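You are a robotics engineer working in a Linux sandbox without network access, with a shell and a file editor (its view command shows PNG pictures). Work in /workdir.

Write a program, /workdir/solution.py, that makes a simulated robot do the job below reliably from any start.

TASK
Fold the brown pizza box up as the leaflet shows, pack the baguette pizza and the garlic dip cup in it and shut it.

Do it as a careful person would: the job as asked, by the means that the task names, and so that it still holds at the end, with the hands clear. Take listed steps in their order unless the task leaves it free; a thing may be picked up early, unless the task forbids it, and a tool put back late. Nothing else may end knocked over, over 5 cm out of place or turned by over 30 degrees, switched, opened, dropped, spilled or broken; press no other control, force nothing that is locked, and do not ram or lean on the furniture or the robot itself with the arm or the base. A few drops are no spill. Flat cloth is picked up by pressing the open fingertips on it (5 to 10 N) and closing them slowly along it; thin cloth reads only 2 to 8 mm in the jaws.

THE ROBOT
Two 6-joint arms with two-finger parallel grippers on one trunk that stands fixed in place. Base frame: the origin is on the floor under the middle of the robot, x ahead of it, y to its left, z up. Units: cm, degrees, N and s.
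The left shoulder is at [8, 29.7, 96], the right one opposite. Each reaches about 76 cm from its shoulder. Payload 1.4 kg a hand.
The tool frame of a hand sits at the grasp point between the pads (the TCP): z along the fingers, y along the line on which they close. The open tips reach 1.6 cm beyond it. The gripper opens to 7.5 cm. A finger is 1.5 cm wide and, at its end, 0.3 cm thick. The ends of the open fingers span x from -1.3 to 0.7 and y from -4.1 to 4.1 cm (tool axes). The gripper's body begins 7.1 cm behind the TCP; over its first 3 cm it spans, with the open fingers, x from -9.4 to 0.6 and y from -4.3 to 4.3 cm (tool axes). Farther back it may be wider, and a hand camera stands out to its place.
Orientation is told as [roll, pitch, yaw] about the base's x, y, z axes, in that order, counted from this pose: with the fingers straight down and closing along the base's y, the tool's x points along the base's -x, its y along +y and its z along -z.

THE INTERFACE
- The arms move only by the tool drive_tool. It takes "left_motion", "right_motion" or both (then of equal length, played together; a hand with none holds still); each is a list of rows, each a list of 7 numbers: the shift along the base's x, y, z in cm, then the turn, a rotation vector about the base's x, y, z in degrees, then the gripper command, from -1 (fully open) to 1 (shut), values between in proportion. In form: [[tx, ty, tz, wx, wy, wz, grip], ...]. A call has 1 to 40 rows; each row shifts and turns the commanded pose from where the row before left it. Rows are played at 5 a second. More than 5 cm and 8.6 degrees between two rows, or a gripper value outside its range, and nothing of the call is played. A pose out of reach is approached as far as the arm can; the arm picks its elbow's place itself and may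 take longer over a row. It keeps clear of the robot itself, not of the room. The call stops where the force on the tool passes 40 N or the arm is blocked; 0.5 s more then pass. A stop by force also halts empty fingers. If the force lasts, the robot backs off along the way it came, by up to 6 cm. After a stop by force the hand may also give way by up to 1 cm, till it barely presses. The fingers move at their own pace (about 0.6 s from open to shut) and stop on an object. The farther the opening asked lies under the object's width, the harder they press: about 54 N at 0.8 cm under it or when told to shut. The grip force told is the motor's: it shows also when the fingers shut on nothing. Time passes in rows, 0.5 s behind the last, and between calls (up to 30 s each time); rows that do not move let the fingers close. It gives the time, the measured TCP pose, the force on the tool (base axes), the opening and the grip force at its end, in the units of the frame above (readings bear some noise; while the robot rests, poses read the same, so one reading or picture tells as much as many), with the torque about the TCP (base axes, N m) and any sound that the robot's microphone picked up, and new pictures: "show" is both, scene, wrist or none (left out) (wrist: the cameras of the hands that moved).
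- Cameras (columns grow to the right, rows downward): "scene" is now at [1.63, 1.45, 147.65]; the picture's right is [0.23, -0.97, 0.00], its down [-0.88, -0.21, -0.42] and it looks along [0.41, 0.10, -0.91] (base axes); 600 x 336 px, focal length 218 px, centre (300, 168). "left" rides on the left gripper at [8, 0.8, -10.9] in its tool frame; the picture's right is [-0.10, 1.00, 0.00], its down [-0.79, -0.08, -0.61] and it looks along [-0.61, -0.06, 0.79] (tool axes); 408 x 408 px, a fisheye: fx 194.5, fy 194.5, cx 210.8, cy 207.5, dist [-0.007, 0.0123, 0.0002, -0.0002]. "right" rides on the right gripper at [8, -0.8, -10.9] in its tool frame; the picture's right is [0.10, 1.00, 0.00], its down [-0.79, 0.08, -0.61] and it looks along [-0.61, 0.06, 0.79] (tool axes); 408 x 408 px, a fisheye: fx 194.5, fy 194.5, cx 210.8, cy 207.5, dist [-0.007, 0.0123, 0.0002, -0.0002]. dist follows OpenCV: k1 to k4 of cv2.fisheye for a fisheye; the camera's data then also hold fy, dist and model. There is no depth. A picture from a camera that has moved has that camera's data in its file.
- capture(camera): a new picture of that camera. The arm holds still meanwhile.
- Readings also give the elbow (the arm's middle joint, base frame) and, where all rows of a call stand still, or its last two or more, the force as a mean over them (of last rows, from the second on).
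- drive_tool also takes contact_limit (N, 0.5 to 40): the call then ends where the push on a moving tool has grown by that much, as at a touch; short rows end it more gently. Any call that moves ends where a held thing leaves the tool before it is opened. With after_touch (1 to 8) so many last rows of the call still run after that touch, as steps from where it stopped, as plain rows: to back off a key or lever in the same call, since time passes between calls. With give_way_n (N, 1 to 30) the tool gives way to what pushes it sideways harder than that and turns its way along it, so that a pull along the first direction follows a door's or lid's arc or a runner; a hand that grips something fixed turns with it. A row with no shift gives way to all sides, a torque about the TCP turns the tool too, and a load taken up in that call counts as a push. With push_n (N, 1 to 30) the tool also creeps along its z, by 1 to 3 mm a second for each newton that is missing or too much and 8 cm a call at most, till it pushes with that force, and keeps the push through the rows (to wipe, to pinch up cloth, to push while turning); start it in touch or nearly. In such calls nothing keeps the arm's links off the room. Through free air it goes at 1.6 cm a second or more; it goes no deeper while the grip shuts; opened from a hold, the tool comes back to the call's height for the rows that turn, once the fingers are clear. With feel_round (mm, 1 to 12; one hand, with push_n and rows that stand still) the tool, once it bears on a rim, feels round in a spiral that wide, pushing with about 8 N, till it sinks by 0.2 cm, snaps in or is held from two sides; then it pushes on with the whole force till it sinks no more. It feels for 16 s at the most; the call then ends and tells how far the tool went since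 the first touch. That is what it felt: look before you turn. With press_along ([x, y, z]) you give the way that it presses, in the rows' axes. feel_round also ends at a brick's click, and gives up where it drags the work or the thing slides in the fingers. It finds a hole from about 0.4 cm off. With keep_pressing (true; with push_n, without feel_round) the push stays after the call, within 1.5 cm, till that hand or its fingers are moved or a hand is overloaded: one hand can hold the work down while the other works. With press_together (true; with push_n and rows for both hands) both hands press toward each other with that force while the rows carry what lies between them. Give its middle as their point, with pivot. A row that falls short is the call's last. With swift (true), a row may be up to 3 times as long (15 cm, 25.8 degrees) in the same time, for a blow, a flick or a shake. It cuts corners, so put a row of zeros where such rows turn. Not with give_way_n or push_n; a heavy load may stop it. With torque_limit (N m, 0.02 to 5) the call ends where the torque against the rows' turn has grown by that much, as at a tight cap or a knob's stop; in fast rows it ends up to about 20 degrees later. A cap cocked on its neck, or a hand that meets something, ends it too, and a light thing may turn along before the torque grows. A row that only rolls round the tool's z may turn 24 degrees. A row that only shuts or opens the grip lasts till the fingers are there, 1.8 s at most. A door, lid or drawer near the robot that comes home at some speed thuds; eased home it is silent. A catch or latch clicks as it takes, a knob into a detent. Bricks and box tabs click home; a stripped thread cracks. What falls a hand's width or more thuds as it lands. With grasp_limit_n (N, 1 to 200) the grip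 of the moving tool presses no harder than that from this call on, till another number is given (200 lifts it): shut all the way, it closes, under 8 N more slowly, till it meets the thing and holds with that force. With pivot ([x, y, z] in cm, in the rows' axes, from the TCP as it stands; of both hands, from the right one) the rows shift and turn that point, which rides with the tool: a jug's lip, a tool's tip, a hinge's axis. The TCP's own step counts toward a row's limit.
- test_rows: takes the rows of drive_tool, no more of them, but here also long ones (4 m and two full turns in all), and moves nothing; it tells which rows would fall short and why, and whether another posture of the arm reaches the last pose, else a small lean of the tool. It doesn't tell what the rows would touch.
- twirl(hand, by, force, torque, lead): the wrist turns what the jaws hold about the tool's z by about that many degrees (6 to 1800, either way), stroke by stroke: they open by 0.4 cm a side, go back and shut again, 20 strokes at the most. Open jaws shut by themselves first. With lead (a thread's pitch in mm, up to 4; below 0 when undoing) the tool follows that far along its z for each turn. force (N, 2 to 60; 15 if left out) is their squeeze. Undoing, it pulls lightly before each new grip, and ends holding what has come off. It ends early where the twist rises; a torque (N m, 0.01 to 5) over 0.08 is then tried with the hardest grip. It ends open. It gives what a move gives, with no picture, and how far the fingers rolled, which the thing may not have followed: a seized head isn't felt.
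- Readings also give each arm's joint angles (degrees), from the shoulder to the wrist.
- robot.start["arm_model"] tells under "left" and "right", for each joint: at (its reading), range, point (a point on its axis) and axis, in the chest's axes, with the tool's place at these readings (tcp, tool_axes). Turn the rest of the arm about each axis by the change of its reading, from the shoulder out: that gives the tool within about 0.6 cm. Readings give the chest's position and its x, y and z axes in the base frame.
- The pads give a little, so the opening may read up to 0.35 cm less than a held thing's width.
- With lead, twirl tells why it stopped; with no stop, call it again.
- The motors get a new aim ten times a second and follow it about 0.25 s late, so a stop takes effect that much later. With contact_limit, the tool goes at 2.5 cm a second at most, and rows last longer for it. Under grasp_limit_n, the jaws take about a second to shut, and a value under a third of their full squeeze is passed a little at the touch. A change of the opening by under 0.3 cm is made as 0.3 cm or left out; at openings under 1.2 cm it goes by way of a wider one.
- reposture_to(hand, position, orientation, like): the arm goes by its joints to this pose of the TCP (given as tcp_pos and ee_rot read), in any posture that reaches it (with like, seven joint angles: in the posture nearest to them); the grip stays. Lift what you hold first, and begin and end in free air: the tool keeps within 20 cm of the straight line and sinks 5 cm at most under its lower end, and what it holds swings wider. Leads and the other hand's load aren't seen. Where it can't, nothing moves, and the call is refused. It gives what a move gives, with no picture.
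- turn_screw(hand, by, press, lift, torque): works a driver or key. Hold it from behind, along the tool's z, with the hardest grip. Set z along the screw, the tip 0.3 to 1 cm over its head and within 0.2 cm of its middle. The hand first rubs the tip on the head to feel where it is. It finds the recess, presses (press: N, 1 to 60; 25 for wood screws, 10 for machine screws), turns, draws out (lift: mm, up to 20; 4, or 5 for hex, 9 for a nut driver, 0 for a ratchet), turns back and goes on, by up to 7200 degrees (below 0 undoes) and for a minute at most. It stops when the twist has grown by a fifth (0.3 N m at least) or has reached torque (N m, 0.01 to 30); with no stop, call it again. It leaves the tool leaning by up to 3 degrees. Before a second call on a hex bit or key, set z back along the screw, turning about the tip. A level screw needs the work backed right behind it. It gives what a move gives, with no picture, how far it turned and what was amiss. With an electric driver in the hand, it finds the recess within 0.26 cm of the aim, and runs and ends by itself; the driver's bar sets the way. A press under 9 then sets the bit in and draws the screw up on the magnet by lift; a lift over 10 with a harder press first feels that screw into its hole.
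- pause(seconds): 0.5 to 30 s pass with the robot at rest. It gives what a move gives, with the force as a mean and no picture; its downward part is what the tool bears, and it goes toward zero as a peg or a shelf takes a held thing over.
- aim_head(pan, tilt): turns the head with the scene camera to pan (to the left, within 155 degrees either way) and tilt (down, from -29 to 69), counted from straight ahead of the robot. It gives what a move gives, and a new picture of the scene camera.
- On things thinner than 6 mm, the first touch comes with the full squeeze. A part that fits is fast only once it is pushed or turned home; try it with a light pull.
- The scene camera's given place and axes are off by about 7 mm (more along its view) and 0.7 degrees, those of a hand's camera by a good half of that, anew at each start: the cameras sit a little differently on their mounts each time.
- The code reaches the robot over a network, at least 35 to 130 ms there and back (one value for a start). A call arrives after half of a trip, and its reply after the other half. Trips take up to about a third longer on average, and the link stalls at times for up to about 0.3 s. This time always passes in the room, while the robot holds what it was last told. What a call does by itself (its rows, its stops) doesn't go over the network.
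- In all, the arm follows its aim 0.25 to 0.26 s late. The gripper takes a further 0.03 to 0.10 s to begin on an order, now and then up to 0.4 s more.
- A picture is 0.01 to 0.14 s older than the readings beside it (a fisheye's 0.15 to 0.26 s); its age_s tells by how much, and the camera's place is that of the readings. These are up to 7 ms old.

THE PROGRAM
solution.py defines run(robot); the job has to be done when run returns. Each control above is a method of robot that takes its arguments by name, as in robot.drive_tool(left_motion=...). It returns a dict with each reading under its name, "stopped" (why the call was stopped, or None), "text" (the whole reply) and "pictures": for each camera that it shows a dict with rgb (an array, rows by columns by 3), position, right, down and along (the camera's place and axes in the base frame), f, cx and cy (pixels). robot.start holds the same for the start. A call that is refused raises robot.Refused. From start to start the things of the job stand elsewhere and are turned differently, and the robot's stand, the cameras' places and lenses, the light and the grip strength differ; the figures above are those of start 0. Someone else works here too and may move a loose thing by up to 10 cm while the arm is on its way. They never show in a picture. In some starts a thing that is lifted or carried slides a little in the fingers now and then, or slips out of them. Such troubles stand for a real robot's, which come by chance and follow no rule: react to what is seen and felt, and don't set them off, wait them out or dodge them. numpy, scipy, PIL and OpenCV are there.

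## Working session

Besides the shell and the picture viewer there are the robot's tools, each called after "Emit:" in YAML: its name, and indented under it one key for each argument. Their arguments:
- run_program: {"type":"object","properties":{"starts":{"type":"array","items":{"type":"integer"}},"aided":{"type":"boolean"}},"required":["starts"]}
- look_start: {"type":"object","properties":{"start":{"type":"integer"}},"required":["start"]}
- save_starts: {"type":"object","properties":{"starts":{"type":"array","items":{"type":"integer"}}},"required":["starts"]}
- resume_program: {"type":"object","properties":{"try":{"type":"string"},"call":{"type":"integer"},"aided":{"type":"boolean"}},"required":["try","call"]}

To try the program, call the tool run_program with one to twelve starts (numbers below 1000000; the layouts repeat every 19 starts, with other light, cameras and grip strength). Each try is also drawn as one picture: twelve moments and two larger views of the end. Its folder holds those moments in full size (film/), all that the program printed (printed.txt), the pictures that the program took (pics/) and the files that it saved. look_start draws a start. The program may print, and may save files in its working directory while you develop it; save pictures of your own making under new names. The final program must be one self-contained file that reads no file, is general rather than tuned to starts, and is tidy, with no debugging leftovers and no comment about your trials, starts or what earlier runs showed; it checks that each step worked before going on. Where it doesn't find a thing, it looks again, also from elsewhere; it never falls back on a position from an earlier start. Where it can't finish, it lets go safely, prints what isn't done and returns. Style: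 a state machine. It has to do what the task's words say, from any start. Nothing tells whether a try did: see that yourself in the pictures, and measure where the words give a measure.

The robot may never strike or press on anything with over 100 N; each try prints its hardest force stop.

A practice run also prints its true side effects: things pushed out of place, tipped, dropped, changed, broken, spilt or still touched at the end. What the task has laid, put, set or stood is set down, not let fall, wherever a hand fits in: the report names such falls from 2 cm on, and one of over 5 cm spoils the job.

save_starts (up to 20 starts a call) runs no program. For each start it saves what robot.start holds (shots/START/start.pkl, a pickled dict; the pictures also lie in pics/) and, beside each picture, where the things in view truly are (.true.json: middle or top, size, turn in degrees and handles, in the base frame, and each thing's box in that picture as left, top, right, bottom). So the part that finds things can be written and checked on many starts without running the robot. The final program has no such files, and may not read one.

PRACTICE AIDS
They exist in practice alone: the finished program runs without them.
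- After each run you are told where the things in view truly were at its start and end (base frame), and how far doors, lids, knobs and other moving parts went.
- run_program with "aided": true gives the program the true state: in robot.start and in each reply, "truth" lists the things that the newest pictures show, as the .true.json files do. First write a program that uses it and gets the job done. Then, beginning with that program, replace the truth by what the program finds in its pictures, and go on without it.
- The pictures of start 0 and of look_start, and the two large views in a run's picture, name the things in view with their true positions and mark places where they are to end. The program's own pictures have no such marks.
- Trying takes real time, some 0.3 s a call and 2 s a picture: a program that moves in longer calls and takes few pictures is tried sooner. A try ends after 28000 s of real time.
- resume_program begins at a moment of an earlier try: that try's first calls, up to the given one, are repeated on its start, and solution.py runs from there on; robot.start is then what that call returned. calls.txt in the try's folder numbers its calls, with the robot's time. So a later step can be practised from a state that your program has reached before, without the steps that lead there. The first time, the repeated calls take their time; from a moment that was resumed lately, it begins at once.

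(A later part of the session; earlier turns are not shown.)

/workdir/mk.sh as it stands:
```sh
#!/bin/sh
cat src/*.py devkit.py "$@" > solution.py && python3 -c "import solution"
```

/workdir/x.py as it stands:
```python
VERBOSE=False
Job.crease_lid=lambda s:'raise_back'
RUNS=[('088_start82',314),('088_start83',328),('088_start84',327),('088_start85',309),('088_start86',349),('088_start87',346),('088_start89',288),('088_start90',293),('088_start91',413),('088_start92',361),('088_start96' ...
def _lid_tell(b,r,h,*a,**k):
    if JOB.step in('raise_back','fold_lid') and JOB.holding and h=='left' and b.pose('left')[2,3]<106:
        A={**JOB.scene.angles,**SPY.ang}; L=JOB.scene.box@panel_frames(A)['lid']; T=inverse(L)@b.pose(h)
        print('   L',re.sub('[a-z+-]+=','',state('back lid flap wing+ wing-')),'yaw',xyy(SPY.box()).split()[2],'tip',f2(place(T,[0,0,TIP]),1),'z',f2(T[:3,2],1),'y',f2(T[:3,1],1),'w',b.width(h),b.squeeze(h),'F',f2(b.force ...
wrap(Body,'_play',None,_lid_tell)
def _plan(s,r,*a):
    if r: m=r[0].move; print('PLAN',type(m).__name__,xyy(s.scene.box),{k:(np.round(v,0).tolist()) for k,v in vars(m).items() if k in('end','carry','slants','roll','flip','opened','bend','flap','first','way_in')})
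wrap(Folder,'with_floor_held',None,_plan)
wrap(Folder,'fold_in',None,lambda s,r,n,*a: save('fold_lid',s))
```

```bash
cd /workdir && mkdir -p old/src_100 && cp src/*.py old/src_100/ && sed -i '/crease_lid/d' x.py && cat x.py > r.py && echo "def run(robot): go(robot,'done')" >> r.py && ./mk.sh r.py
```

```text
(no output)
```

Emit:
run_program:
  starts: [119,120,121,122,123,124,125,126,127,128,129,130]
  aided: true

```text
start 119: the program ran to its end; ended at 1673 s after 622 calls; force stops 0; side effects: none; picture: runs/100_start119/film.png
truly, at the start (base frame, cm): brown pizza box middle [47.3, 13.4, 74.1], turned -17.0 degrees; baguette pizza middle [43.9, -8.3, 75.3], turned 144.0 degrees; brown pizza box inside top [47.4, 13.5, 74.3], turned -17.0 degrees; garlic dip cup middle [64.3, -4.7, 75.4], turned 177.0 degrees; brown pizza box left side middle [36.6, 16.6, 74.1], turned to 0.0 degrees (shut 90.0, open 0.0); brown pizza box left front ear middle [33.1, 5.2, 74.1], turned to 0.0 degrees (shut 90.0, open 0.0); brown pizza box left back ear middle [40.0, 27.8, 74.1], turned to 0.0 degrees (shut 90.0, open 0.0); brown pizza box front wall middle [43.9, 2.1, 74.1], turned to -0.0 degrees (shut 90.0, open 0.0); brown pizza box back wall middle [50.7, 24.6, 74.1], turned to -0.0 degrees (shut 90.0, open 0.0); brown pizza box wall top middle [43.2, -0.2, 74.1], turned to -0.0 degrees (shut 90.0, open 0.0); brown pizza box inner wall middle [42.5, -2.6, 74.1], turned to -0.0 degrees (shut 90.0, open 0.0); brown pizza box left lid wing middle [44.2, 38.6, 74.1], turned to 0.0 degrees (shut 90.0, open 0.0); brown pizza box lid middle [54.0, 35.3, 74.1], turned to 0.0 degrees (shut 90.0, open 0.0); brown pizza box right side middle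 [58.1, 10.1, 74.1], turned to 0.0 degrees (shut 90.0, open 0.0); brown pizza box right front ear middle [54.6, -1.3, 74.1], turned to -0.0 degrees (shut 90.0, open 0.0); brown pizza box right back ear middle [61.4, 21.3, 74.1], turned to 0.0 degrees (shut 90.0, open 0.0)
truly, at the end (base frame, cm): brown pizza box middle [42.3, 11.9, 74.1], turned 2.0 degrees; brown pizza box inside top [42.3, 12.1, 74.3], turned 2.0 degrees; brown pizza box left back ear middle [35.2, 20.8, 76.3], turned to 91.7 degrees (shut 90.0, open 0.0); brown pizza box back wall middle [41.8, 21.5, 76.3], turned to 88.7 degrees (shut 90.0, open 0.0)
truly, parts that move: brown pizza box left side turns from 90 (shut) to 0 (open) degrees: 0 at the start, 0 to 144.7 on the way, 89.4 at the end; brown pizza box left front ear turns from 90 (shut) to 0 (open) degrees: 0 at the start, -24.2 to 158.8 on the way, 90.6 at the end; brown pizza box left back ear turns from 90 (shut) to 0 (open) degrees: 0 at the start, -24.1 to 165.9 on the way, 91.7 at the end; brown pizza box front wall turns from 90 (shut) to 0 (open) degrees: -0 at the start, -0.1 to 91 on the way, 89.4 at the end; brown pizza box back wall turns from 90 (shut) to 0 (open) degrees: -0 at the start, -0 to 90.6 on the way, 88.7 at the end; brown pizza box wall top turns from 90 (shut) to 0 (open) degrees: -0 at the start, -0 to 97.3 on the way, 81.8 at the end; brown pizza box inner wall turns from 90 (shut) to 0 (open) degrees: -0 at the start, -0 to 109.2 on the way, 97.1 at the end; brown pizza box left lid wing turns from 90 (shut) to 0 (open) degrees: 0 at the start, -0.2 to 150.1 on the way, 88.5 at the end

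start 120: the program ran to its end; ended at 1831 s after 715 calls; force stops 0; side effects: none; picture: runs/100_start120/film.png
truly, at the start (base frame, cm): brown pizza box middle [42.1, 22.4, 74.1], turned 25.0 degrees; baguette pizza middle [37.0, -10.3, 75.3], turned 50.0 degrees; brown pizza box inside top [42.1, 22.6, 74.3], turned 25.0 degrees; garlic dip cup middle [60.5, -10.5, 75.4], turned -176.0 degrees; brown pizza box left side middle [32.0, 17.7, 74.1], turned to 0.0 degrees (shut 90.0, open 0.0); brown pizza box back wall middle [37.2, 33.1, 74.1], turned to -0.0 degrees (shut 90.0, open 0.0); brown pizza box left back ear middle [27.1, 28.3, 74.1], turned to 0.0 degrees (shut 90.0, open 0.0); brown pizza box front wall middle [47.1, 11.8, 74.1], turned to -0.0 degrees (shut 90.0, open 0.0); brown pizza box right side middle [52.3, 27.1, 74.1], turned to 0.0 degrees (shut 90.0, open 0.0); brown pizza box left front ear middle [37.0, 6.9, 74.1], turned to 0.0 degrees (shut 90.0, open 0.0); brown pizza box right back ear middle [47.4, 37.7, 74.1], turned to 0.0 degrees (shut 90.0, open 0.0); brown pizza box wall top middle [48.1, 9.5, 74.1], turned to 0.0 degrees (shut 90.0, open 0.0); brown pizza box inner wall middle [49.1, 7.3, 74.1], turned to 0.0 degrees (shut 90.0, open 0.0); brown pizza box lid middle [32.5, 43.2, 74.1], turned to 0.0 degrees (shut 90.0, open 0.0); brown pizza box right front ear middle [57.3, 16.3, 74.1], turned to -0.0 degrees (shut 90.0, open 0.0); brown pizza box left lid wing middle [23.1, 39.2, 74.1], turned to 0.0 degrees (shut 90.0, open 0.0)
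truly, at the end (base frame, cm): brown pizza box inside top [40.6, 13.2, 74.3], turned 8.0 degrees; brown pizza box back wall middle [39.3, 22.5, 76.3], turned to 88.5 degrees (shut 90.0, open 0.0)
truly, parts that move: brown pizza box left side turns from 90 (shut) to 0 (open) degrees: 0 at the start, 0 to 145.8 on the way, 89.5 at the end; brown pizza box back wall turns from 90 (shut) to 0 (open) degrees: -0 at the start, -0 to 90.6 on the way, 88.5 at the end; brown pizza box left back ear turns from 90 (shut) to 0 (open) degrees: 0 at the start, -27 to 172 on the way, 91.5 at the end; brown pizza box front wall turns from 90 (shut) to 0 (open) degrees: -0 at the start, -0.1 to 90.9 on the way, 89.4 at the end; brown pizza box right side turns from 90 (shut) to 0 (open) degrees: 0 at the start, 0 to 148.7 on the way, 89.5 at the end; brown pizza box left front ear turns from 90 (shut) to 0 (open) degrees: 0 at the start, -27.1 to 151.3 on the way, 89.5 at the end; brown pizza box right back ear turns from 90 (shut) to 0 (open) degrees: 0 at the start, -29.7 to 163.3 on the way, 91.4 at the end; brown pizza box wall top turns from 90 (shut) to 0 (open) degrees: 0 at the start, 0 to 98.1 on the way, 82.3 at the end

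start 121: the program ran to its end; ended at 1553 s after 578 calls; force stops 0; side effects: none; picture: runs/100_start121/film.png
truly, at the start (base frame, cm): brown pizza box middle [40.7, 20.2, 74.1], turned 25.0 degrees; baguette pizza middle [38.6, -3.0, 75.3], turned 3.0 degrees; brown pizza box inside top [40.6, 20.4, 74.3], turned 25.0 degrees; garlic dip cup middle [39.2, -15.0, 75.4], turned -1.0 degrees; brown pizza box left side middle [30.5, 15.5, 74.1], turned to 0.0 degrees (shut 90.0, open 0.0); brown pizza box left back ear middle [25.6, 26.1, 74.1], turned to 0.0 degrees (shut 90.0, open 0.0); brown pizza box back wall middle [35.8, 30.9, 74.1], turned to -0.0 degrees (shut 90.0, open 0.0); brown pizza box left front ear middle [35.5, 4.7, 74.1], turned to -0.0 degrees (shut 90.0, open 0.0); brown pizza box left lid wing middle [21.6, 37.0, 74.1], turned to 0.0 degrees (shut 90.0, open 0.0); brown pizza box front wall middle [45.6, 9.6, 74.1], turned to -0.0 degrees (shut 90.0, open 0.0); brown pizza box lid middle [31.1, 41.0, 74.1], turned to 0.0 degrees (shut 90.0, open 0.0); brown pizza box right side middle [50.9, 24.9, 74.1], turned to 0.0 degrees (shut 90.0, open 0.0); brown pizza box right back ear middle [46.0, 35.5, 74.1], turned to 0.0 degrees (shut 90.0, open 0.0); brown pizza box wall top middle [46.6, 7.3, 74.1], turned to 0.0 degrees (shut 90.0, open 0.0); brown pizza box inner wall middle [47.6, 5.1, 74.1], turned to 0.0 degrees (shut 90.0, open 0.0); brown pizza box right lid wing middle [40.3, 45.6, 74.1], turned to 0.0 degrees (shut 90.0, open 0.0)
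truly, at the end (base frame, cm): brown pizza box middle [40.7, 12.8, 74.1], turned 4.0 degrees; brown pizza box inside top [40.7, 12.9, 74.3], turned 4.0 degrees; brown pizza box left back ear middle [33.5, 21.5, 76.3], turned to 91.7 degrees (shut 90.0, open 0.0); brown pizza box back wall middle [40.1, 22.4, 76.3], turned to 88.6 degrees (shut 90.0, open 0.0)
truly, parts that move: brown pizza box left side turns from 90 (shut) to 0 (open) degrees: 0 at the start, 0 to 148.1 on the way, 89.4 at the end; brown pizza box left back ear turns from 90 (shut) to 0 (open) degrees: 0 at the start, -34.1 to 167.9 on the way, 91.7 at the end; brown pizza box back wall turns from 90 (shut) to 0 (open) degrees: -0 at the start, -0 to 90.6 on the way, 88.6 at the end; brown pizza box left front ear turns from 90 (shut) to 0 (open) degrees: -0 at the start, -34.1 to 148.3 on the way, 89.5 at the end; brown pizza box left lid wing turns from 90 (shut) to 0 (open) degrees: 0 at the start, 0 to 150.9 on the way, 88.6 at the end; brown pizza box front wall turns from 90 (shut) to 0 (open) degrees: -0 at the start, -0.1 to 90.7 on the way, 89.4 at the end; brown pizza box lid turns from 90 (shut) to 0 (open) degrees: 0 at the start, -0.1 to 93.5 on the way, 93.5 at the end; brown pizza box right side turns from 90 (shut) to 0 (open) degrees: 0 at the start, 0 to 149.1 on the way, 89.4 at the end

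start 122: the program ran to its end; ended at 1486 s after 582 calls; force stops 0; side effects: none; picture: runs/100_start122/film.png
truly, at the start (base frame, cm): brown pizza box middle [39.1, -6.2, 74.1], turned 11.0 degrees; baguette pizza middle [56.2, -26.1, 75.3], turned 13.0 degrees; brown pizza box inside top [39.1, -6.0, 74.3], turned 11.0 degrees; garlic dip cup middle [60.8, -9.1, 75.4], turned 71.0 degrees; brown pizza box left back ear middle [25.9, 3.2, 74.1], turned to 0.0 degrees (shut 90.0, open 0.0); brown pizza box left lid wing middle [24.7, 14.7, 74.1], turned to 0.0 degrees (shut 90.0, open 0.0); brown pizza box back wall middle [36.9, 5.3, 74.1], turned to -0.0 degrees (shut 90.0, open 0.0); brown pizza box left side middle [28.1, -8.3, 74.1], turned to 0.0 degrees (shut 90.0, open 0.0); brown pizza box lid middle [34.8, 16.3, 74.1], turned to 0.0 degrees (shut 90.0, open 0.0); brown pizza box right back ear middle [47.9, 7.3, 74.1], turned to 0.0 degrees (shut 90.0, open 0.0); brown pizza box right lid wing middle [44.9, 18.5, 74.1], turned to 0.0 degrees (shut 90.0, open 0.0); brown pizza box lid flap middle [32.8, 26.9, 74.1], turned to 0.0 degrees (shut 90.0, open 0.0); brown pizza box left front ear middle [30.3, -20.0, 74.1], turned to -0.0 degrees (shut 90.0, open 0.0); brown pizza box right side middle [50.1, -4.1, 74.1], turned to 0.0 degrees (shut 90.0, open 0.0); brown pizza box front wall middle [41.3, -17.7, 74.1], turned to -0.0 degrees (shut 90.0, open 0.0); brown pizza box wall top middle [41.7, -20.2, 74.1], turned to 0.0 degrees (shut 90.0, open 0.0)
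truly, at the end (base frame, cm): brown pizza box inside top [43.0, 9.1, 74.3], turned 9.0 degrees
truly, parts that move: brown pizza box left back ear turns from 90 (shut) to 0 (open) degrees: 0 at the start, -43 to 168.4 on the way, 89.5 at the end; brown pizza box left lid wing turns from 90 (shut) to 0 (open) degrees: 0 at the start, 0 to 150.3 on the way, 88.1 at the end; brown pizza box back wall turns from 90 (shut) to 0 (open) degrees: -0 at the start, -0 to 90.6 on the way, 87.2 at the end; brown pizza box left side turns from 90 (shut) to 0 (open) degrees: 0 at the start, 0 to 150.1 on the way, 90 at the end; brown pizza box lid turns from 90 (shut) to 0 (open) degrees: 0 at the start, -0.2 to 94.8 on the way, 94.8 at the end; brown pizza box right back ear turns from 90 (shut) to 0 (open) degrees: 0 at the start, -34.7 to 158.2 on the way, 89.7 at the end; brown pizza box right lid wing turns from 90 (shut) to 0 (open) degrees: 0 at the start, 0 to 149.8 on the way, 88.4 at the end; brown pizza box lid flap turns from 90 (shut) to 0 (open) degrees: 0 at the start, -8.1 to 120.6 on the way, 84.8 at the end

start 123: the program ran to its end; ended at 1610 s after 585 calls; force stops 0; side effects: none; picture: runs/100_start123/film.png
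truly, at the start (base frame, cm): brown pizza box middle [43.5, 11.6, 74.1], turned -3.0 degrees; baguette pizza middle [38.4, -13.2, 75.3], turned -17.0 degrees; brown pizza box inside top [43.5, 11.7, 74.3], turned -3.0 degrees; garlic dip cup middle [60.5, -10.7, 75.4], turned 27.0 degrees; brown pizza box left side middle [32.3, 12.1, 74.1], turned to 0.0 degrees (shut 90.0, open 0.0); brown pizza box left front ear middle [31.8, 0.2, 74.1], turned to -0.0 degrees (shut 90.0, open 0.0); brown pizza box left back ear middle [32.9, 23.7, 74.1], turned to 0.0 degrees (shut 90.0, open 0.0); brown pizza box inner wall middle [42.8, -5.1, 74.1], turned to 0.0 degrees (shut 90.0, open 0.0); brown pizza box front wall middle [43.0, -0.1, 74.1], turned to -0.0 degrees (shut 90.0, open 0.0); brown pizza box wall top middle [42.9, -2.6, 74.1], turned to 0.0 degrees (shut 90.0, open 0.0); brown pizza box back wall middle [44.1, 23.3, 74.1], turned to -0.0 degrees (shut 90.0, open 0.0); brown pizza box right side middle [54.7, 11.0, 74.1], turned to 0.0 degrees (shut 90.0, open 0.0); brown pizza box left lid wing middle [34.4, 35.2, 74.1], turned to 0.0 degrees (shut 90.0, open 0.0); brown pizza box right front ear middle [54.2, -0.9, 74.1], turned to -0.0 degrees (shut 90.0, open 0.0); brown pizza box right back ear middle [55.3, 22.7, 74.1], turned to 0.0 degrees (shut 90.0, open 0.0); brown pizza box lid middle [44.6, 34.5, 74.1], turned to 0.0 degrees (shut 90.0, open 0.0)
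truly, at the end (base frame, cm): brown pizza box inside top [41.6, 11.3, 74.3], turned 2.0 degrees; brown pizza box left back ear middle [34.6, 20.1, 76.3], turned to 90.3 degrees (shut 90.0, open 0.0); brown pizza box back wall middle [41.2, 20.8, 76.3], turned to 87.6 degrees (shut 90.0, open 0.0)
truly, parts that move: brown pizza box left side turns from 90 (shut) to 0 (open) degrees: 0 at the start, 0 to 146.7 on the way, 89.4 at the end; brown pizza box left front ear turns from 90 (shut) to 0 (open) degrees: -0 at the start, -28.1 to 153.7 on the way, 90 at the end; brown pizza box left back ear turns from 90 (shut) to 0 (open) degrees: 0 at the start, -28.1 to 164.5 on the way, 90.3 at the end; brown pizza box inner wall turns from 90 (shut) to 0 (open) degrees: 0 at the start, -1.4 to 109.4 on the way, 96.5 at the end; brown pizza box front wall turns from 90 (shut) to 0 (open) degrees: -0 at the start, -0 to 90.8 on the way, 89.4 at the end; brown pizza box wall top turns from 90 (shut) to 0 (open) degrees: 0 at the start, 0 to 98.2 on the way, 82.4 at the end; brown pizza box back wall turns from 90 (shut) to 0 (open) degrees: -0 at the start, -0 to 90.6 on the way, 87.6 at the end; brown pizza box right side turns from 90 (shut) to 0 (open) degrees: 0 at the start, 0 to 149.5 on the way, 89.8 at the end

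start 124: the program ran to its end; ended at 1715 s after 663 calls; force stops 0; side effects: none; picture: runs/100_start124/film.png
truly, at the start (base frame, cm): brown pizza box middle [34.5, 10.6, 74.1], turned -26.0 degrees; baguette pizza middle [28.2, -17.6, 75.3], turned -13.0 degrees; brown pizza box inside top [34.5, 10.8, 74.3], turned -26.0 degrees; garlic dip cup middle [45.2, -21.9, 75.4], turned 39.0 degrees; brown pizza box left side middle [24.4, 15.6, 74.1], turned to 0.0 degrees (shut 90.0, open 0.0); brown pizza box left front ear middle [19.1, 4.9, 74.1], turned to -0.0 degrees (shut 90.0, open 0.0); brown pizza box front wall middle [29.2, 0.1, 74.1], turned to -0.0 degrees (shut 90.0, open 0.0); brown pizza box wall top middle [28.1, -2.1, 74.1], turned to 0.0 degrees (shut 90.0, open 0.0); brown pizza box inner wall middle [27.0, -4.3, 74.1], turned to 0.0 degrees (shut 90.0, open 0.0); brown pizza box left back ear middle [29.7, 26.0, 74.1], turned to 0.0 degrees (shut 90.0, open 0.0); brown pizza box right front ear middle [39.2, -5.1, 74.1], turned to -0.0 degrees (shut 90.0, open 0.0); brown pizza box back wall middle [39.7, 21.1, 74.1], turned to -0.0 degrees (shut 90.0, open 0.0); brown pizza box right side middle [44.5, 5.6, 74.1], turned to 0.0 degrees (shut 90.0, open 0.0); brown pizza box right back ear middle [49.7, 16.1, 74.1], turned to 0.0 degrees (shut 90.0, open 0.0); brown pizza box left lid wing middle [35.6, 36.0, 74.1], turned to 0.0 degrees (shut 90.0, open 0.0); brown pizza box lid middle [44.7, 31.1, 74.1], turned to 0.0 degrees (shut 90.0, open 0.0)
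truly, at the end (base frame, cm): brown pizza box middle [47.0, -0.7, 74.1], turned -38.0 degrees; baguette pizza middle [45.2, -1.7, 75.6], turned 123.0 degrees; folded green t-shirt middle [39.1, 80.8, 76.9], turned -89.0 degrees
truly, parts that move: brown pizza box left side turns from 90 (shut) to 0 (open) degrees: 0 at the start, 0 to 146.6 on the way, 88.3 at the end; brown pizza box left front ear turns from 90 (shut) to 0 (open) degrees: -0 at the start, -27.9 to 153.9 on the way, 89.9 at the end; brown pizza box front wall turns from 90 (shut) to 0 (open) degrees: -0 at the start, -0.1 to 90.9 on the way, 89.4 at the end; brown pizza box wall top turns from 90 (shut) to 0 (open) degrees: 0 at the start, 0 to 97.9 on the way, 81 at the end; brown pizza box inner wall turns from 90 (shut) to 0 (open) degrees: 0 at the start, 0 to 109.1 on the way, 97.9 at the end; brown pizza box left back ear turns from 90 (shut) to 0 (open) degrees: 0 at the start, -27.9 to 172 on the way, 172 at the end; brown pizza box right front ear turns from 90 (shut) to 0 (open) degrees: -0 at the start, -31.9 to 156.6 on the way, 89.5 at the end; brown pizza box back wall turns from 90 (shut) to 0 (open) degrees: -0 at the start, -0 to 47.8 on the way, 36.3 at the end

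start 125: the program ran to its end; ended at 1898 s after 746 calls; force stops 0; side effects: none; picture: runs/100_start125/film.png
truly, at the start (base frame, cm): brown pizza box middle [39.0, 11.8, 74.1], turned -16.0 degrees; baguette pizza middle [40.6, -14.3, 75.3], turned 107.0 degrees; brown pizza box inside top [39.1, 12.0, 74.3], turned -16.0 degrees; garlic dip cup middle [65.2, -0.2, 75.4], turned -2.0 degrees; brown pizza box left back ear middle [31.5, 26.1, 74.1], turned to 0.0 degrees (shut 90.0, open 0.0); brown pizza box back wall middle [42.2, 23.1, 74.1], turned to -0.0 degrees (shut 90.0, open 0.0); brown pizza box left lid wing middle [35.5, 37.0, 74.1], turned to 0.0 degrees (shut 90.0, open 0.0); brown pizza box left side middle [28.2, 14.9, 74.1], turned to 0.0 degrees (shut 90.0, open 0.0); brown pizza box lid middle [45.3, 33.9, 74.1], turned to 0.0 degrees (shut 90.0, open 0.0); brown pizza box right back ear middle [53.0, 20.0, 74.1], turned to 0.0 degrees (shut 90.0, open 0.0); brown pizza box right lid wing middle [55.3, 31.3, 74.1], turned to 0.0 degrees (shut 90.0, open 0.0); brown pizza box right side middle [49.8, 8.8, 74.1], turned to 0.0 degrees (shut 90.0, open 0.0); brown pizza box lid flap middle [48.3, 44.2, 74.1], turned to 0.0 degrees (shut 90.0, open 0.0); brown pizza box front wall middle [35.8, 0.6, 74.1], turned to -0.0 degrees (shut 90.0, open 0.0); brown pizza box left front ear middle [25.0, 3.4, 74.1], turned to -0.0 degrees (shut 90.0, open 0.0); brown pizza box wall top middle [35.1, -1.8, 74.1], turned to 0.0 degrees (shut 90.0, open 0.0)
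truly, at the end (base frame, cm): brown pizza box inside top [38.8, 4.8, 74.3], turned 9.0 degrees
truly, parts that move: brown pizza box left back ear turns from 90 (shut) to 0 (open) degrees: 0 at the start, -45 to 172 on the way, 89.3 at the end; brown pizza box back wall turns from 90 (shut) to 0 (open) degrees: -0 at the start, -0 to 90.6 on the way, 87.2 at the end; brown pizza box left lid wing turns from 90 (shut) to 0 (open) degrees: 0 at the start, 0 to 151.1 on the way, 88.3 at the end; brown pizza box left side turns from 90 (shut) to 0 (open) degrees: 0 at the start, 0 to 150.7 on the way, 89.6 at the end; brown pizza box lid turns from 90 (shut) to 0 (open) degrees: 0 at the start, -0.6 to 94.9 on the way, 94.9 at the end; brown pizza box right back ear turns from 90 (shut) to 0 (open) degrees: 0 at the start, -53.7 to 153.9 on the way, 89.3 at the end; brown pizza box right lid wing turns from 90 (shut) to 0 (open) degrees: 0 at the start, 0 to 152.2 on the way, 89.2 at the end; brown pizza box right side turns from 90 (shut) to 0 (open) degrees: 0 at the start, 0 to 153.1 on the way, 89.9 at the end

start 126: the program ran to its end; ended at 1668 s after 622 calls; force stops 0; side effects: none; picture: runs/100_start126/film.png
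truly, at the start (base frame, cm): brown pizza box middle [48.6, 17.3, 74.1], turned -16.0 degrees; baguette pizza middle [46.9, -7.4, 75.3], turned -160.0 degrees; brown pizza box inside top [48.7, 17.5, 74.3], turned -16.0 degrees; garlic dip cup middle [65.4, 2.3, 75.4], turned 54.0 degrees; brown pizza box left side middle [37.8, 20.4, 74.1], turned to 0.0 degrees (shut 90.0, open 0.0); brown pizza box left back ear middle [41.0, 31.6, 74.1], turned to 0.0 degrees (shut 90.0, open 0.0); brown pizza box left front ear middle [34.6, 8.9, 74.1], turned to -0.0 degrees (shut 90.0, open 0.0); brown pizza box back wall middle [51.8, 28.6, 74.1], turned to -0.0 degrees (shut 90.0, open 0.0); brown pizza box front wall middle [45.4, 6.0, 74.1], turned to -0.0 degrees (shut 90.0, open 0.0); brown pizza box wall top middle [44.7, 3.6, 74.1], turned to 0.0 degrees (shut 90.0, open 0.0); brown pizza box inner wall middle [44.1, 1.3, 74.1], turned to 0.0 degrees (shut 90.0, open 0.0); brown pizza box left lid wing middle [45.1, 42.5, 74.1], turned to 0.0 degrees (shut 90.0, open 0.0); brown pizza box right side middle [59.4, 14.3, 74.1], turned to 0.0 degrees (shut 90.0, open 0.0); brown pizza box lid middle [54.9, 39.4, 74.1], turned to 0.0 degrees (shut 90.0, open 0.0); brown pizza box right back ear middle [62.6, 25.5, 74.1], turned to 0.0 degrees (shut 90.0, open 0.0); brown pizza box right front ear middle [56.1, 2.8, 74.1], turned to -0.0 degrees (shut 90.0, open 0.0)
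truly, at the end (base frame, cm): brown pizza box middle [43.2, 13.5, 74.1], turned 3.0 degrees; brown pizza box inside top [43.2, 13.7, 74.3], turned 3.0 degrees; brown pizza box left back ear middle [36.2, 22.3, 76.3], turned to 91.3 degrees (shut 90.0, open 0.0); brown pizza box back wall middle [42.8, 23.1, 76.3], turned to 88.4 degrees (shut 90.0, open 0.0)
truly, parts that move: brown pizza box left side turns from 90 (shut) to 0 (open) degrees: 0 at the start, 0 to 148.9 on the way, 89.5 at the end; brown pizza box left back ear turns from 90 (shut) to 0 (open) degrees: 0 at the start, -37.7 to 172 on the way, 91.3 at the end; brown pizza box left front ear turns from 90 (shut) to 0 (open) degrees: -0 at the start, -37.8 to 156.9 on the way, 90.8 at the end; brown pizza box back wall turns from 90 (shut) to 0 (open) degrees: -0 at the start, -0 to 90.6 on the way, 88.4 at the end; brown pizza box front wall turns from 90 (shut) to 0 (open) degrees: -0 at the start, -0.1 to 90.6 on the way, 89.4 at the end; brown pizza box wall top turns from 90 (shut) to 0 (open) degrees: 0 at the start, 0 to 98.2 on the way, 83 at the end; brown pizza box inner wall turns from 90 (shut) to 0 (open) degrees: 0 at the start, -0.1 to 109.7 on the way, 96 at the end; brown pizza box left lid wing turns from 90 (shut) to 0 (open) degrees: 0 at the start, -0.8 to 150.4 on the way, 88.5 at the end

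start 127: the program ran to its end; ended at 1452 s after 546 calls; force stops 0; side effects: none; picture: runs/100_start127/film.png
truly, at the start (base frame, cm): brown pizza box middle [43.5, 12.5, 74.1], turned 3.0 degrees; baguette pizza middle [39.5, -15.5, 75.3], turned 109.0 degrees; brown pizza box inside top [43.5, 12.6, 74.3], turned 3.0 degrees; garlic dip cup middle [62.0, -10.5, 75.4], turned 32.0 degrees; brown pizza box left side middle [32.3, 11.9, 74.1], turned to 0.0 degrees (shut 90.0, open 0.0); brown pizza box left front ear middle [32.9, 0.0, 74.1], turned to -0.0 degrees (shut 90.0, open 0.0); brown pizza box left back ear middle [31.7, 23.5, 74.1], turned to 0.0 degrees (shut 90.0, open 0.0); brown pizza box inner wall middle [44.4, -4.2, 74.1], turned to 0.0 degrees (shut 90.0, open 0.0); brown pizza box wall top middle [44.2, -1.7, 74.1], turned to 0.0 degrees (shut 90.0, open 0.0); brown pizza box back wall middle [42.9, 24.2, 74.1], turned to -0.0 degrees (shut 90.0, open 0.0); brown pizza box front wall middle [44.1, 0.8, 74.1], turned to -0.0 degrees (shut 90.0, open 0.0); brown pizza box left lid wing middle [32.0, 35.1, 74.1], turned to 0.0 degrees (shut 90.0, open 0.0); brown pizza box lid middle [42.3, 35.4, 74.1], turned to 0.0 degrees (shut 90.0, open 0.0); brown pizza box right side middle [54.7, 13.1, 74.1], turned to 0.0 degrees (shut 90.0, open 0.0); brown pizza box right back ear middle [54.1, 24.7, 74.1], turned to 0.0 degrees (shut 90.0, open 0.0); brown pizza box right front ear middle [55.3, 1.1, 74.1], turned to -0.0 degrees (shut 90.0, open 0.0)
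truly, at the end (base frame, cm): brown pizza box middle [48.7, -4.3, 74.1], turned -43.0 degrees; baguette pizza middle [45.7, -4.1, 75.6], turned 81.0 degrees
truly, parts that move: brown pizza box left side turns from 90 (shut) to 0 (open) degrees: 0 at the start, 0 to 146.7 on the way, 88.3 at the end; brown pizza box left front ear turns from 90 (shut) to 0 (open) degrees: -0 at the start, -27.9 to 153.7 on the way, 89.9 at the end; brown pizza box left back ear turns from 90 (shut) to 0 (open) degrees: 0 at the start, -27.9 to 172 on the way, 172 at the end; brown pizza box inner wall turns from 90 (shut) to 0 (open) degrees: 0 at the start, 0 to 109.2 on the way, 98.3 at the end; brown pizza box wall top turns from 90 (shut) to 0 (open) degrees: 0 at the start, 0 to 97.2 on the way, 80.6 at the end; brown pizza box back wall turns from 90 (shut) to 0 (open) degrees: -0 at the start, -0 to 54.2 on the way, 35.6 at the end; brown pizza box front wall turns from 90 (shut) to 0 (open) degrees: -0 at the start, -0.1 to 91 on the way, 89.4 at the end; brown pizza box left lid wing turns from 90 (shut) to 0 (open) degrees: 0 at the start, 0 to 151.2 on the way, 104.7 at the end

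start 128: the program ran to its end; ended at 2530 s after 890 calls; force stops 2, the hardest at 67 N; side effects: baguette pizza broken; picture: runs/100_start128/film.png
truly, at the start (base frame, cm): brown pizza box middle [42.3, 7.5, 74.1], turned 5.0 degrees; baguette pizza middle [42.9, -18.7, 75.3], turned 151.0 degrees; brown pizza box inside top [42.3, 7.6, 74.3], turned 5.0 degrees; garlic dip cup middle [59.8, -13.9, 75.4], turned -13.0 degrees; brown pizza box inner wall middle [43.8, -9.1, 74.1], turned to 0.0 degrees (shut 90.0, open 0.0); brown pizza box left front ear middle [32.2, -5.4, 74.1], turned to -0.0 degrees (shut 90.0, open 0.0); brown pizza box wall top middle [43.6, -6.7, 74.1], turned to 0.0 degrees (shut 90.0, open 0.0); brown pizza box front wall middle [43.4, -4.2, 74.1], turned to -0.0 degrees (shut 90.0, open 0.0); brown pizza box left back ear middle [30.2, 18.1, 74.1], turned to 0.0 degrees (shut 90.0, open 0.0); brown pizza box left side middle [31.2, 6.5, 74.1], turned to 0.0 degrees (shut 90.0, open 0.0); brown pizza box back wall middle [41.3, 19.2, 74.1], turned to -0.0 degrees (shut 90.0, open 0.0); brown pizza box left lid wing middle [30.1, 29.7, 74.1], turned to 0.0 degrees (shut 90.0, open 0.0); brown pizza box right front ear middle [54.5, -3.4, 74.1], turned to -0.0 degrees (shut 90.0, open 0.0); brown pizza box lid middle [40.4, 30.3, 74.1], turned to 0.0 degrees (shut 90.0, open 0.0); brown pizza box right back ear middle [52.5, 20.1, 74.1], turned to 0.0 degrees (shut 90.0, open 0.0); brown pizza box right side middle [53.5, 8.4, 74.1], turned to 0.0 degrees (shut 90.0, open 0.0)
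truly, at the end (base frame, cm): brown pizza box middle [43.1, 7.2, 74.1], turned -14.0 degrees; baguette pizza middle [43.0, 12.4, 75.2], turned 146.0 degrees; brown pizza box inside top [43.2, 7.4, 74.3], turned -14.0 degrees; garlic dip cup middle [50.9, 12.1, 75.7], turned -48.0 degrees; brown pizza box left lid wing middle [37.0, 18.1, 84.7], turned to 86.7 degrees (shut 90.0, open 0.0); brown pizza box lid flap middle [44.7, 13.5, 94.0], turned to 59.9 degrees (shut 90.0, open 0.0); brown pizza box lid middle [45.8, 17.6, 84.9], turned to 77.7 degrees (shut 90.0, open 0.0); brown pizza box left back ear middle [38.8, 17.9, 76.5], turned to 89.1 degrees (shut 90.0, open 0.0)
truly, parts that move: brown pizza box inner wall turns from 90 (shut) to 0 (open) degrees: 0 at the start, 0 to 109.3 on the way, 56.1 at the end; brown pizza box left front ear turns from 90 (shut) to 0 (open) degrees: -0 at the start, -28.4 to 156.5 on the way, 83.8 at the end; brown pizza box wall top turns from 90 (shut) to 0 (open) degrees: 0 at the start, 0 to 98.3 on the way, 50.3 at the end; brown pizza box front wall turns from 90 (shut) to 0 (open) degrees: -0 at the start, -0.1 to 90.8 on the way, 13.3 at the end; brown pizza box left back ear turns from 90 (shut) to 0 (open) degrees: 0 at the start, -28.4 to 172 on the way, 89.1 at the end; brown pizza box left side turns from 90 (shut) to 0 (open) degrees: 0 at the start, 0 to 146.8 on the way, 84.9 at the end; brown pizza box back wall turns from 90 (shut) to 0 (open) degrees: -0 at the start, -0 to 57.1 on the way, 29 at the end; brown pizza box left lid wing turns from 90 (shut) to 0 (open) degrees: 0 at the start, 0 to 151.5 on the way, 86.7 at the end

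start 129: the program ran to its end; ended at 2094 s after 799 calls; force stops 0; side effects: none; picture: runs/100_start129/film.png
truly, at the start (base frame, cm): brown pizza box middle [38.2, 20.7, 74.1], turned 2.0 degrees; baguette pizza middle [28.8, -8.0, 75.3], turned -141.0 degrees; brown pizza box inside top [38.2, 20.9, 74.3], turned 2.0 degrees; garlic dip cup middle [46.4, -4.7, 75.4], turned -157.0 degrees; brown pizza box left side middle [27.0, 20.3, 74.1], turned to 0.0 degrees (shut 90.0, open 0.0); brown pizza box back wall middle [37.7, 32.4, 74.1], turned to -0.0 degrees (shut 90.0, open 0.0); brown pizza box left back ear middle [26.5, 31.9, 74.1], turned to 0.0 degrees (shut 90.0, open 0.0); brown pizza box front wall middle [38.6, 9.0, 74.1], turned to -0.0 degrees (shut 90.0, open 0.0); brown pizza box left front ear middle [27.4, 8.3, 74.1], turned to -0.0 degrees (shut 90.0, open 0.0); brown pizza box wall top middle [38.7, 6.5, 74.1], turned to 0.0 degrees (shut 90.0, open 0.0); brown pizza box right side middle [49.4, 21.1, 74.1], turned to 0.0 degrees (shut 90.0, open 0.0); brown pizza box inner wall middle [38.8, 4.1, 74.1], turned to 0.0 degrees (shut 90.0, open 0.0); brown pizza box right back ear middle [48.9, 32.8, 74.1], turned to 0.0 degrees (shut 90.0, open 0.0); brown pizza box right front ear middle [49.8, 9.2, 74.1], turned to -0.0 degrees (shut 90.0, open 0.0); brown pizza box lid middle [37.3, 43.6, 74.1], turned to 0.0 degrees (shut 90.0, open 0.0); brown pizza box left lid wing middle [27.0, 43.5, 74.1], turned to 0.0 degrees (shut 90.0, open 0.0)
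truly, at the end (base frame, cm): brown pizza box middle [42.7, 12.2, 74.1], turned 6.0 degrees; baguette pizza middle [43.4, 13.7, 75.6], turned 143.0 degrees; brown pizza box inside top [42.7, 12.4, 74.3], turned 6.0 degrees; garlic dip cup middle [39.2, 8.0, 75.7], turned -152.0 degrees; brown pizza box lid flap middle [40.6, 34.2, 93.3], turned to 64.7 degrees (shut 90.0, open 0.0); brown pizza box left lid wing middle [32.5, 28.0, 85.5], turned to 88.6 degrees (shut 90.0, open 0.0); brown pizza box lid middle [41.0, 30.1, 84.4], turned to 17.6 degrees (shut 90.0, open 0.0); brown pizza box right lid wing middle [49.7, 29.7, 85.5], turned to 88.2 degrees (shut 90.0, open 0.0); brown pizza box left back ear middle [35.2, 20.5, 76.3], turned to 94.7 degrees (shut 90.0, open 0.0); brown pizza box back wall middle [41.6, 23.4, 75.5], turned to 38.6 degrees (shut 90.0, open 0.0)
truly, parts that move: brown pizza box left side turns from 90 (shut) to 0 (open) degrees: 0 at the start, 0 to 146.7 on the way, 88.6 at the end; brown pizza box back wall turns from 90 (shut) to 0 (open) degrees: -0 at the start, -0 to 90.7 on the way, 38.6 at the end; brown pizza box left back ear turns from 90 (shut) to 0 (open) degrees: 0 at the start, -27.9 to 171.9 on the way, 94.7 at the end; brown pizza box front wall turns from 90 (shut) to 0 (open) degrees: -0 at the start, -0.1 to 90.7 on the way, 89.4 at the end; brown pizza box left front ear turns from 90 (shut) to 0 (open) degrees: -0 at the start, -27.9 to 153.1 on the way, 89.5 at the end; brown pizza box wall top turns from 90 (shut) to 0 (open) degrees: 0 at the start, 0 to 97.8 on the way, 81 at the end; brown pizza box right side turns from 90 (shut) to 0 (open) degrees: 0 at the start, 0 to 150.2 on the way, 89.6 at the end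; brown pizza box inner wall turns from 90 (shut) to 0 (open) degrees: 0 at the start, 0 to 109 on the way, 97.9 at the end

start 130: the program ran to its end; ended at 1685 s after 626 calls; force stops 0; side effects: none; picture: runs/100_start130/film.png
truly, at the start (base frame, cm): brown pizza box middle [45.1, 22.1, 74.1], turned 18.0 degrees; baguette pizza middle [49.3, -10.5, 75.3], turned 20.0 degrees; brown pizza box inside top [45.1, 22.2, 74.3], turned 18.0 degrees; garlic dip cup middle [52.3, -1.1, 75.4], turned 179.0 degrees; brown pizza box left side middle [34.5, 18.6, 74.1], turned to 0.0 degrees (shut 90.0, open 0.0); brown pizza box left back ear middle [30.9, 29.7, 74.1], turned to 0.0 degrees (shut 90.0, open 0.0); brown pizza box back wall middle [41.5, 33.2, 74.1], turned to -0.0 degrees (shut 90.0, open 0.0); brown pizza box left front ear middle [38.2, 7.2, 74.1], turned to -0.0 degrees (shut 90.0, open 0.0); brown pizza box left lid wing middle [28.2, 41.0, 74.1], turned to 0.0 degrees (shut 90.0, open 0.0); brown pizza box front wall middle [48.8, 10.9, 74.1], turned to -0.0 degrees (shut 90.0, open 0.0); brown pizza box lid middle [38.0, 43.9, 74.1], turned to 0.0 degrees (shut 90.0, open 0.0); brown pizza box wall top middle [49.5, 8.5, 74.1], turned to 0.0 degrees (shut 90.0, open 0.0); brown pizza box right side middle [55.8, 25.5, 74.1], turned to 0.0 degrees (shut 90.0, open 0.0); brown pizza box right back ear middle [52.2, 36.6, 74.1], turned to 0.0 degrees (shut 90.0, open 0.0); brown pizza box inner wall middle [50.3, 6.2, 74.1], turned to 0.0 degrees (shut 90.0, open 0.0); brown pizza box right lid wing middle [47.7, 47.3, 74.1], turned to 0.0 degrees (shut 90.0, open 0.0)
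truly, at the end (base frame, cm): brown pizza box middle [45.0, 2.7, 74.1], turned -46.0 degrees
truly, parts that move: brown pizza box left side turns from 90 (shut) to 0 (open) degrees: 0 at the start, 0 to 147.5 on the way, 88.3 at the end; brown pizza box left back ear turns from 90 (shut) to 0 (open) degrees: 0 at the start, -31.3 to 172 on the way, 172 at the end; brown pizza box back wall turns from 90 (shut) to 0 (open) degrees: -0 at the start, -0 to 64.5 on the way, 41.2 at the end; brown pizza box left front ear turns from 90 (shut) to 0 (open) degrees: -0 at the start, -31.3 to 152.2 on the way, 89.9 at the end; brown pizza box left lid wing turns from 90 (shut) to 0 (open) degrees: 0 at the start, 0 to 150.8 on the way, 104.6 at the end; brown pizza box front wall turns from 90 (shut) to 0 (open) degrees: -0 at the start, -0.1 to 91 on the way, 89.4 at the end; brown pizza box lid turns from 90 (shut) to 0 (open) degrees: 0 at the start, -2.4 to 125.2 on the way, 123 at the end; brown pizza box wall top turns from 90 (shut) to 0 (open) degrees: 0 at the start, 0 to 98.1 on the way, 80.4 at the end
```

```bash
cd /workdir && ./S 100 | cut -c1-330
```

```text
100_start119 13s 2s 4s 3s 
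    END t=1673 #622 back=89 wing-=88 lid=93 flap=86 wing+=88
100_start120 
    make_room: the baguette has been moved 
    raise_sides: the side- does not stay bent 20s 1s 2s 2s 4s [#661 ! right hand out of reach, approached as far as the arm] 
    END t=1831 #715 back=88 lid=94 wing-=89 flap=86 wing+=88
100_start121 12s 2s 3s 3s 
    END t=1553 #578 back=89 wing-=89 lid=94 wing+=88 flap=86
100_start122 12s 2s 2s 2s 
    END t=1486 #582 wing-=88 back=87 lid=95 wing+=88 flap=85
100_start123 12s 2s 2s 4s 
    END t=1610 #585 back=88 wing-=88 lid=94 flap=85 wing+=88
100_start124 12s 2s 2s 
    raise_back: cannot see how the back stands 2s [#646 box moved 4.2 -7.3 -39.0] [#651 box moved 0.1 -2.6 0.0] 
    END t=1714 #663 back=36 wing-=105 lid=126 flap=66 wing+=105
100_start125 15s 2s [#364 ! left hand out of reach, approached as far as the arm ] 2s 7s 
    fold_lid: the wing+ does not stay bent 
    END t=1898 #746 back=87 wing-=88 lid=95 wing+=89 flap=85
100_start126 14s 2s 3s 3s 
    END t=1668 #622 back=88 wing-=88 lid=94 wing+=89 flap=86
100_start127 10s 2s 2s [#362 box moved 0.7 -1.8 -2.0] 3s [#529 box moved 5.2 -7.9 -44.0] [#534 box moved 0.5 -3.3 -1.0] 
    END t=1452 #546 back=36 wing-=105 lid=127 flap=66 wing+=105
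100_start128 12s 2s 2s [#410 box moved 0.8 -1.6 -2.0] 4s [#575 box moved 2.5 -2.1 -16.0] [#579 box moved -2.2 2.5 14.0] 
    shut: the lid does not stay shut [#687 ! stopped in row 15 (left hand): the force on the tool ] 
    shut: the right hand has slipped off the box 
    shut: the right hand has slipped off the box 
    shut: the right hand has slipped off the box 
    shut: the right hand has slipped off the box 
    shut: the right hand has slipped off the box [#830 box moved 3.9 -5.4 -33.0] [#831 box moved -2.5 -6.6 -27.0] [#841 box moved -4.2 3.1 16.0] 
    shut: cannot see how the lid stands [#860 ! stopped in row 39 (left hand): the force on the tool ] 
    shut: the right hand has slipped off the box 
    Not done: shut 
    END t=2530 #890 back=29 wing-=87 lid=78 flap=60 wing+=89
100_start129 [#88 box moved -1.7 0.2 -1.0] [#100 box moved -1.7 -0.2 -2.0] 12s 2s [#412 ! left hand out of reach, approached as far as the arm ] 3s 2s [#680 ! left hand out of reach, approached as far as the arm ] [#681 ! left hand out of reach, approached as far as the arm ] [#682 ! left hand out of reach, approached as far as 
    shut: the left hand does not get to its place [#696 ! left hand out of reach, approached as far as the arm ] [#697 ! left hand out of reach, approached as far as the arm ] [#698 ! left hand out of reach, approached as far as the arm ] [#699 ! left hand out of reach, approached as far as the arm ] 
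    shut: the left hand does not get to its place [#713 ! left hand out of reach, approached as far as the arm ] [#714 ! left hand out of reach, approached as far as the arm ] [#715 ! left hand out of reach, approached as far as the arm ] [#716 ! left hand out of reach, approached as far as the arm ] 
    shut: the left hand does not get to its place [#729 ! left hand out of reach, approached as far as the arm ] [#730 ! left hand out of reach, approached as far as the arm ] [#731 ! left hand out of reach, approached as far as the arm ] [#732 ! left hand out of reach, approached as far as the arm ] 
    shut: the left hand does not get to its place [#745 ! left hand out of reach, approached as far as the arm ] [#746 ! left hand out of reach, approached as far as the arm ] [#747 ! left hand out of reach, approached as far as the arm ] [#748 ! left hand out of reach, approached as far as the arm ] 
    shut: the left hand does not get to its place [#761 ! left hand out of reach, approached as far as the arm ] [#762 ! left hand out of reach, approached as far as the arm ] [#763 ! left hand out of reach, approached as far as the arm ] [#764 ! left hand out of reach, approached as far as the arm ] 
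    shut: the left hand does not get to its place [#777 ! left hand out of reach, approached as far as the arm ] [#778 ! left hand out of reach, approached as far as the arm ] [#779 ! left hand out of reach, approached as far as the arm ] [#780 ! left hand out of reach, approached as far as the arm ] 
    shut: the left hand does not get to its place [#793 ! left hand out of reach, approached as far as the arm ] [#794 ! left hand out of reach, approached as far as the arm ] [#795 ! left hand out of reach, approached as far as the arm ] [#796 ! left hand out of reach, approached as far as the arm ] 
    shut: the left hand does not get to its place 
    Not done: shut 
    END t=2094 #799 back=39 lid=18 wing-=89 flap=65 wing+=88
100_start130 11s 2s 3s [#395 box moved 0.7 -1.7 -4.0] 4s [#567 box moved 4.2 -8.2 -46.0] [#572 box moved 0.4 -1.6 0.0] 
    shut: cannot slide the box 
    shut: cannot slide the box 
    shut: cannot slide the box 
    shut: cannot slide the box 
    shut: cannot slide the box 
    shut: cannot slide the box 
    shut: cannot slide the box 
    shut: cannot slide the box 
    Not done: shut 
    END t=1685 #626 back=41 wing-=105 lid=123 wing+=105 flap=65
```

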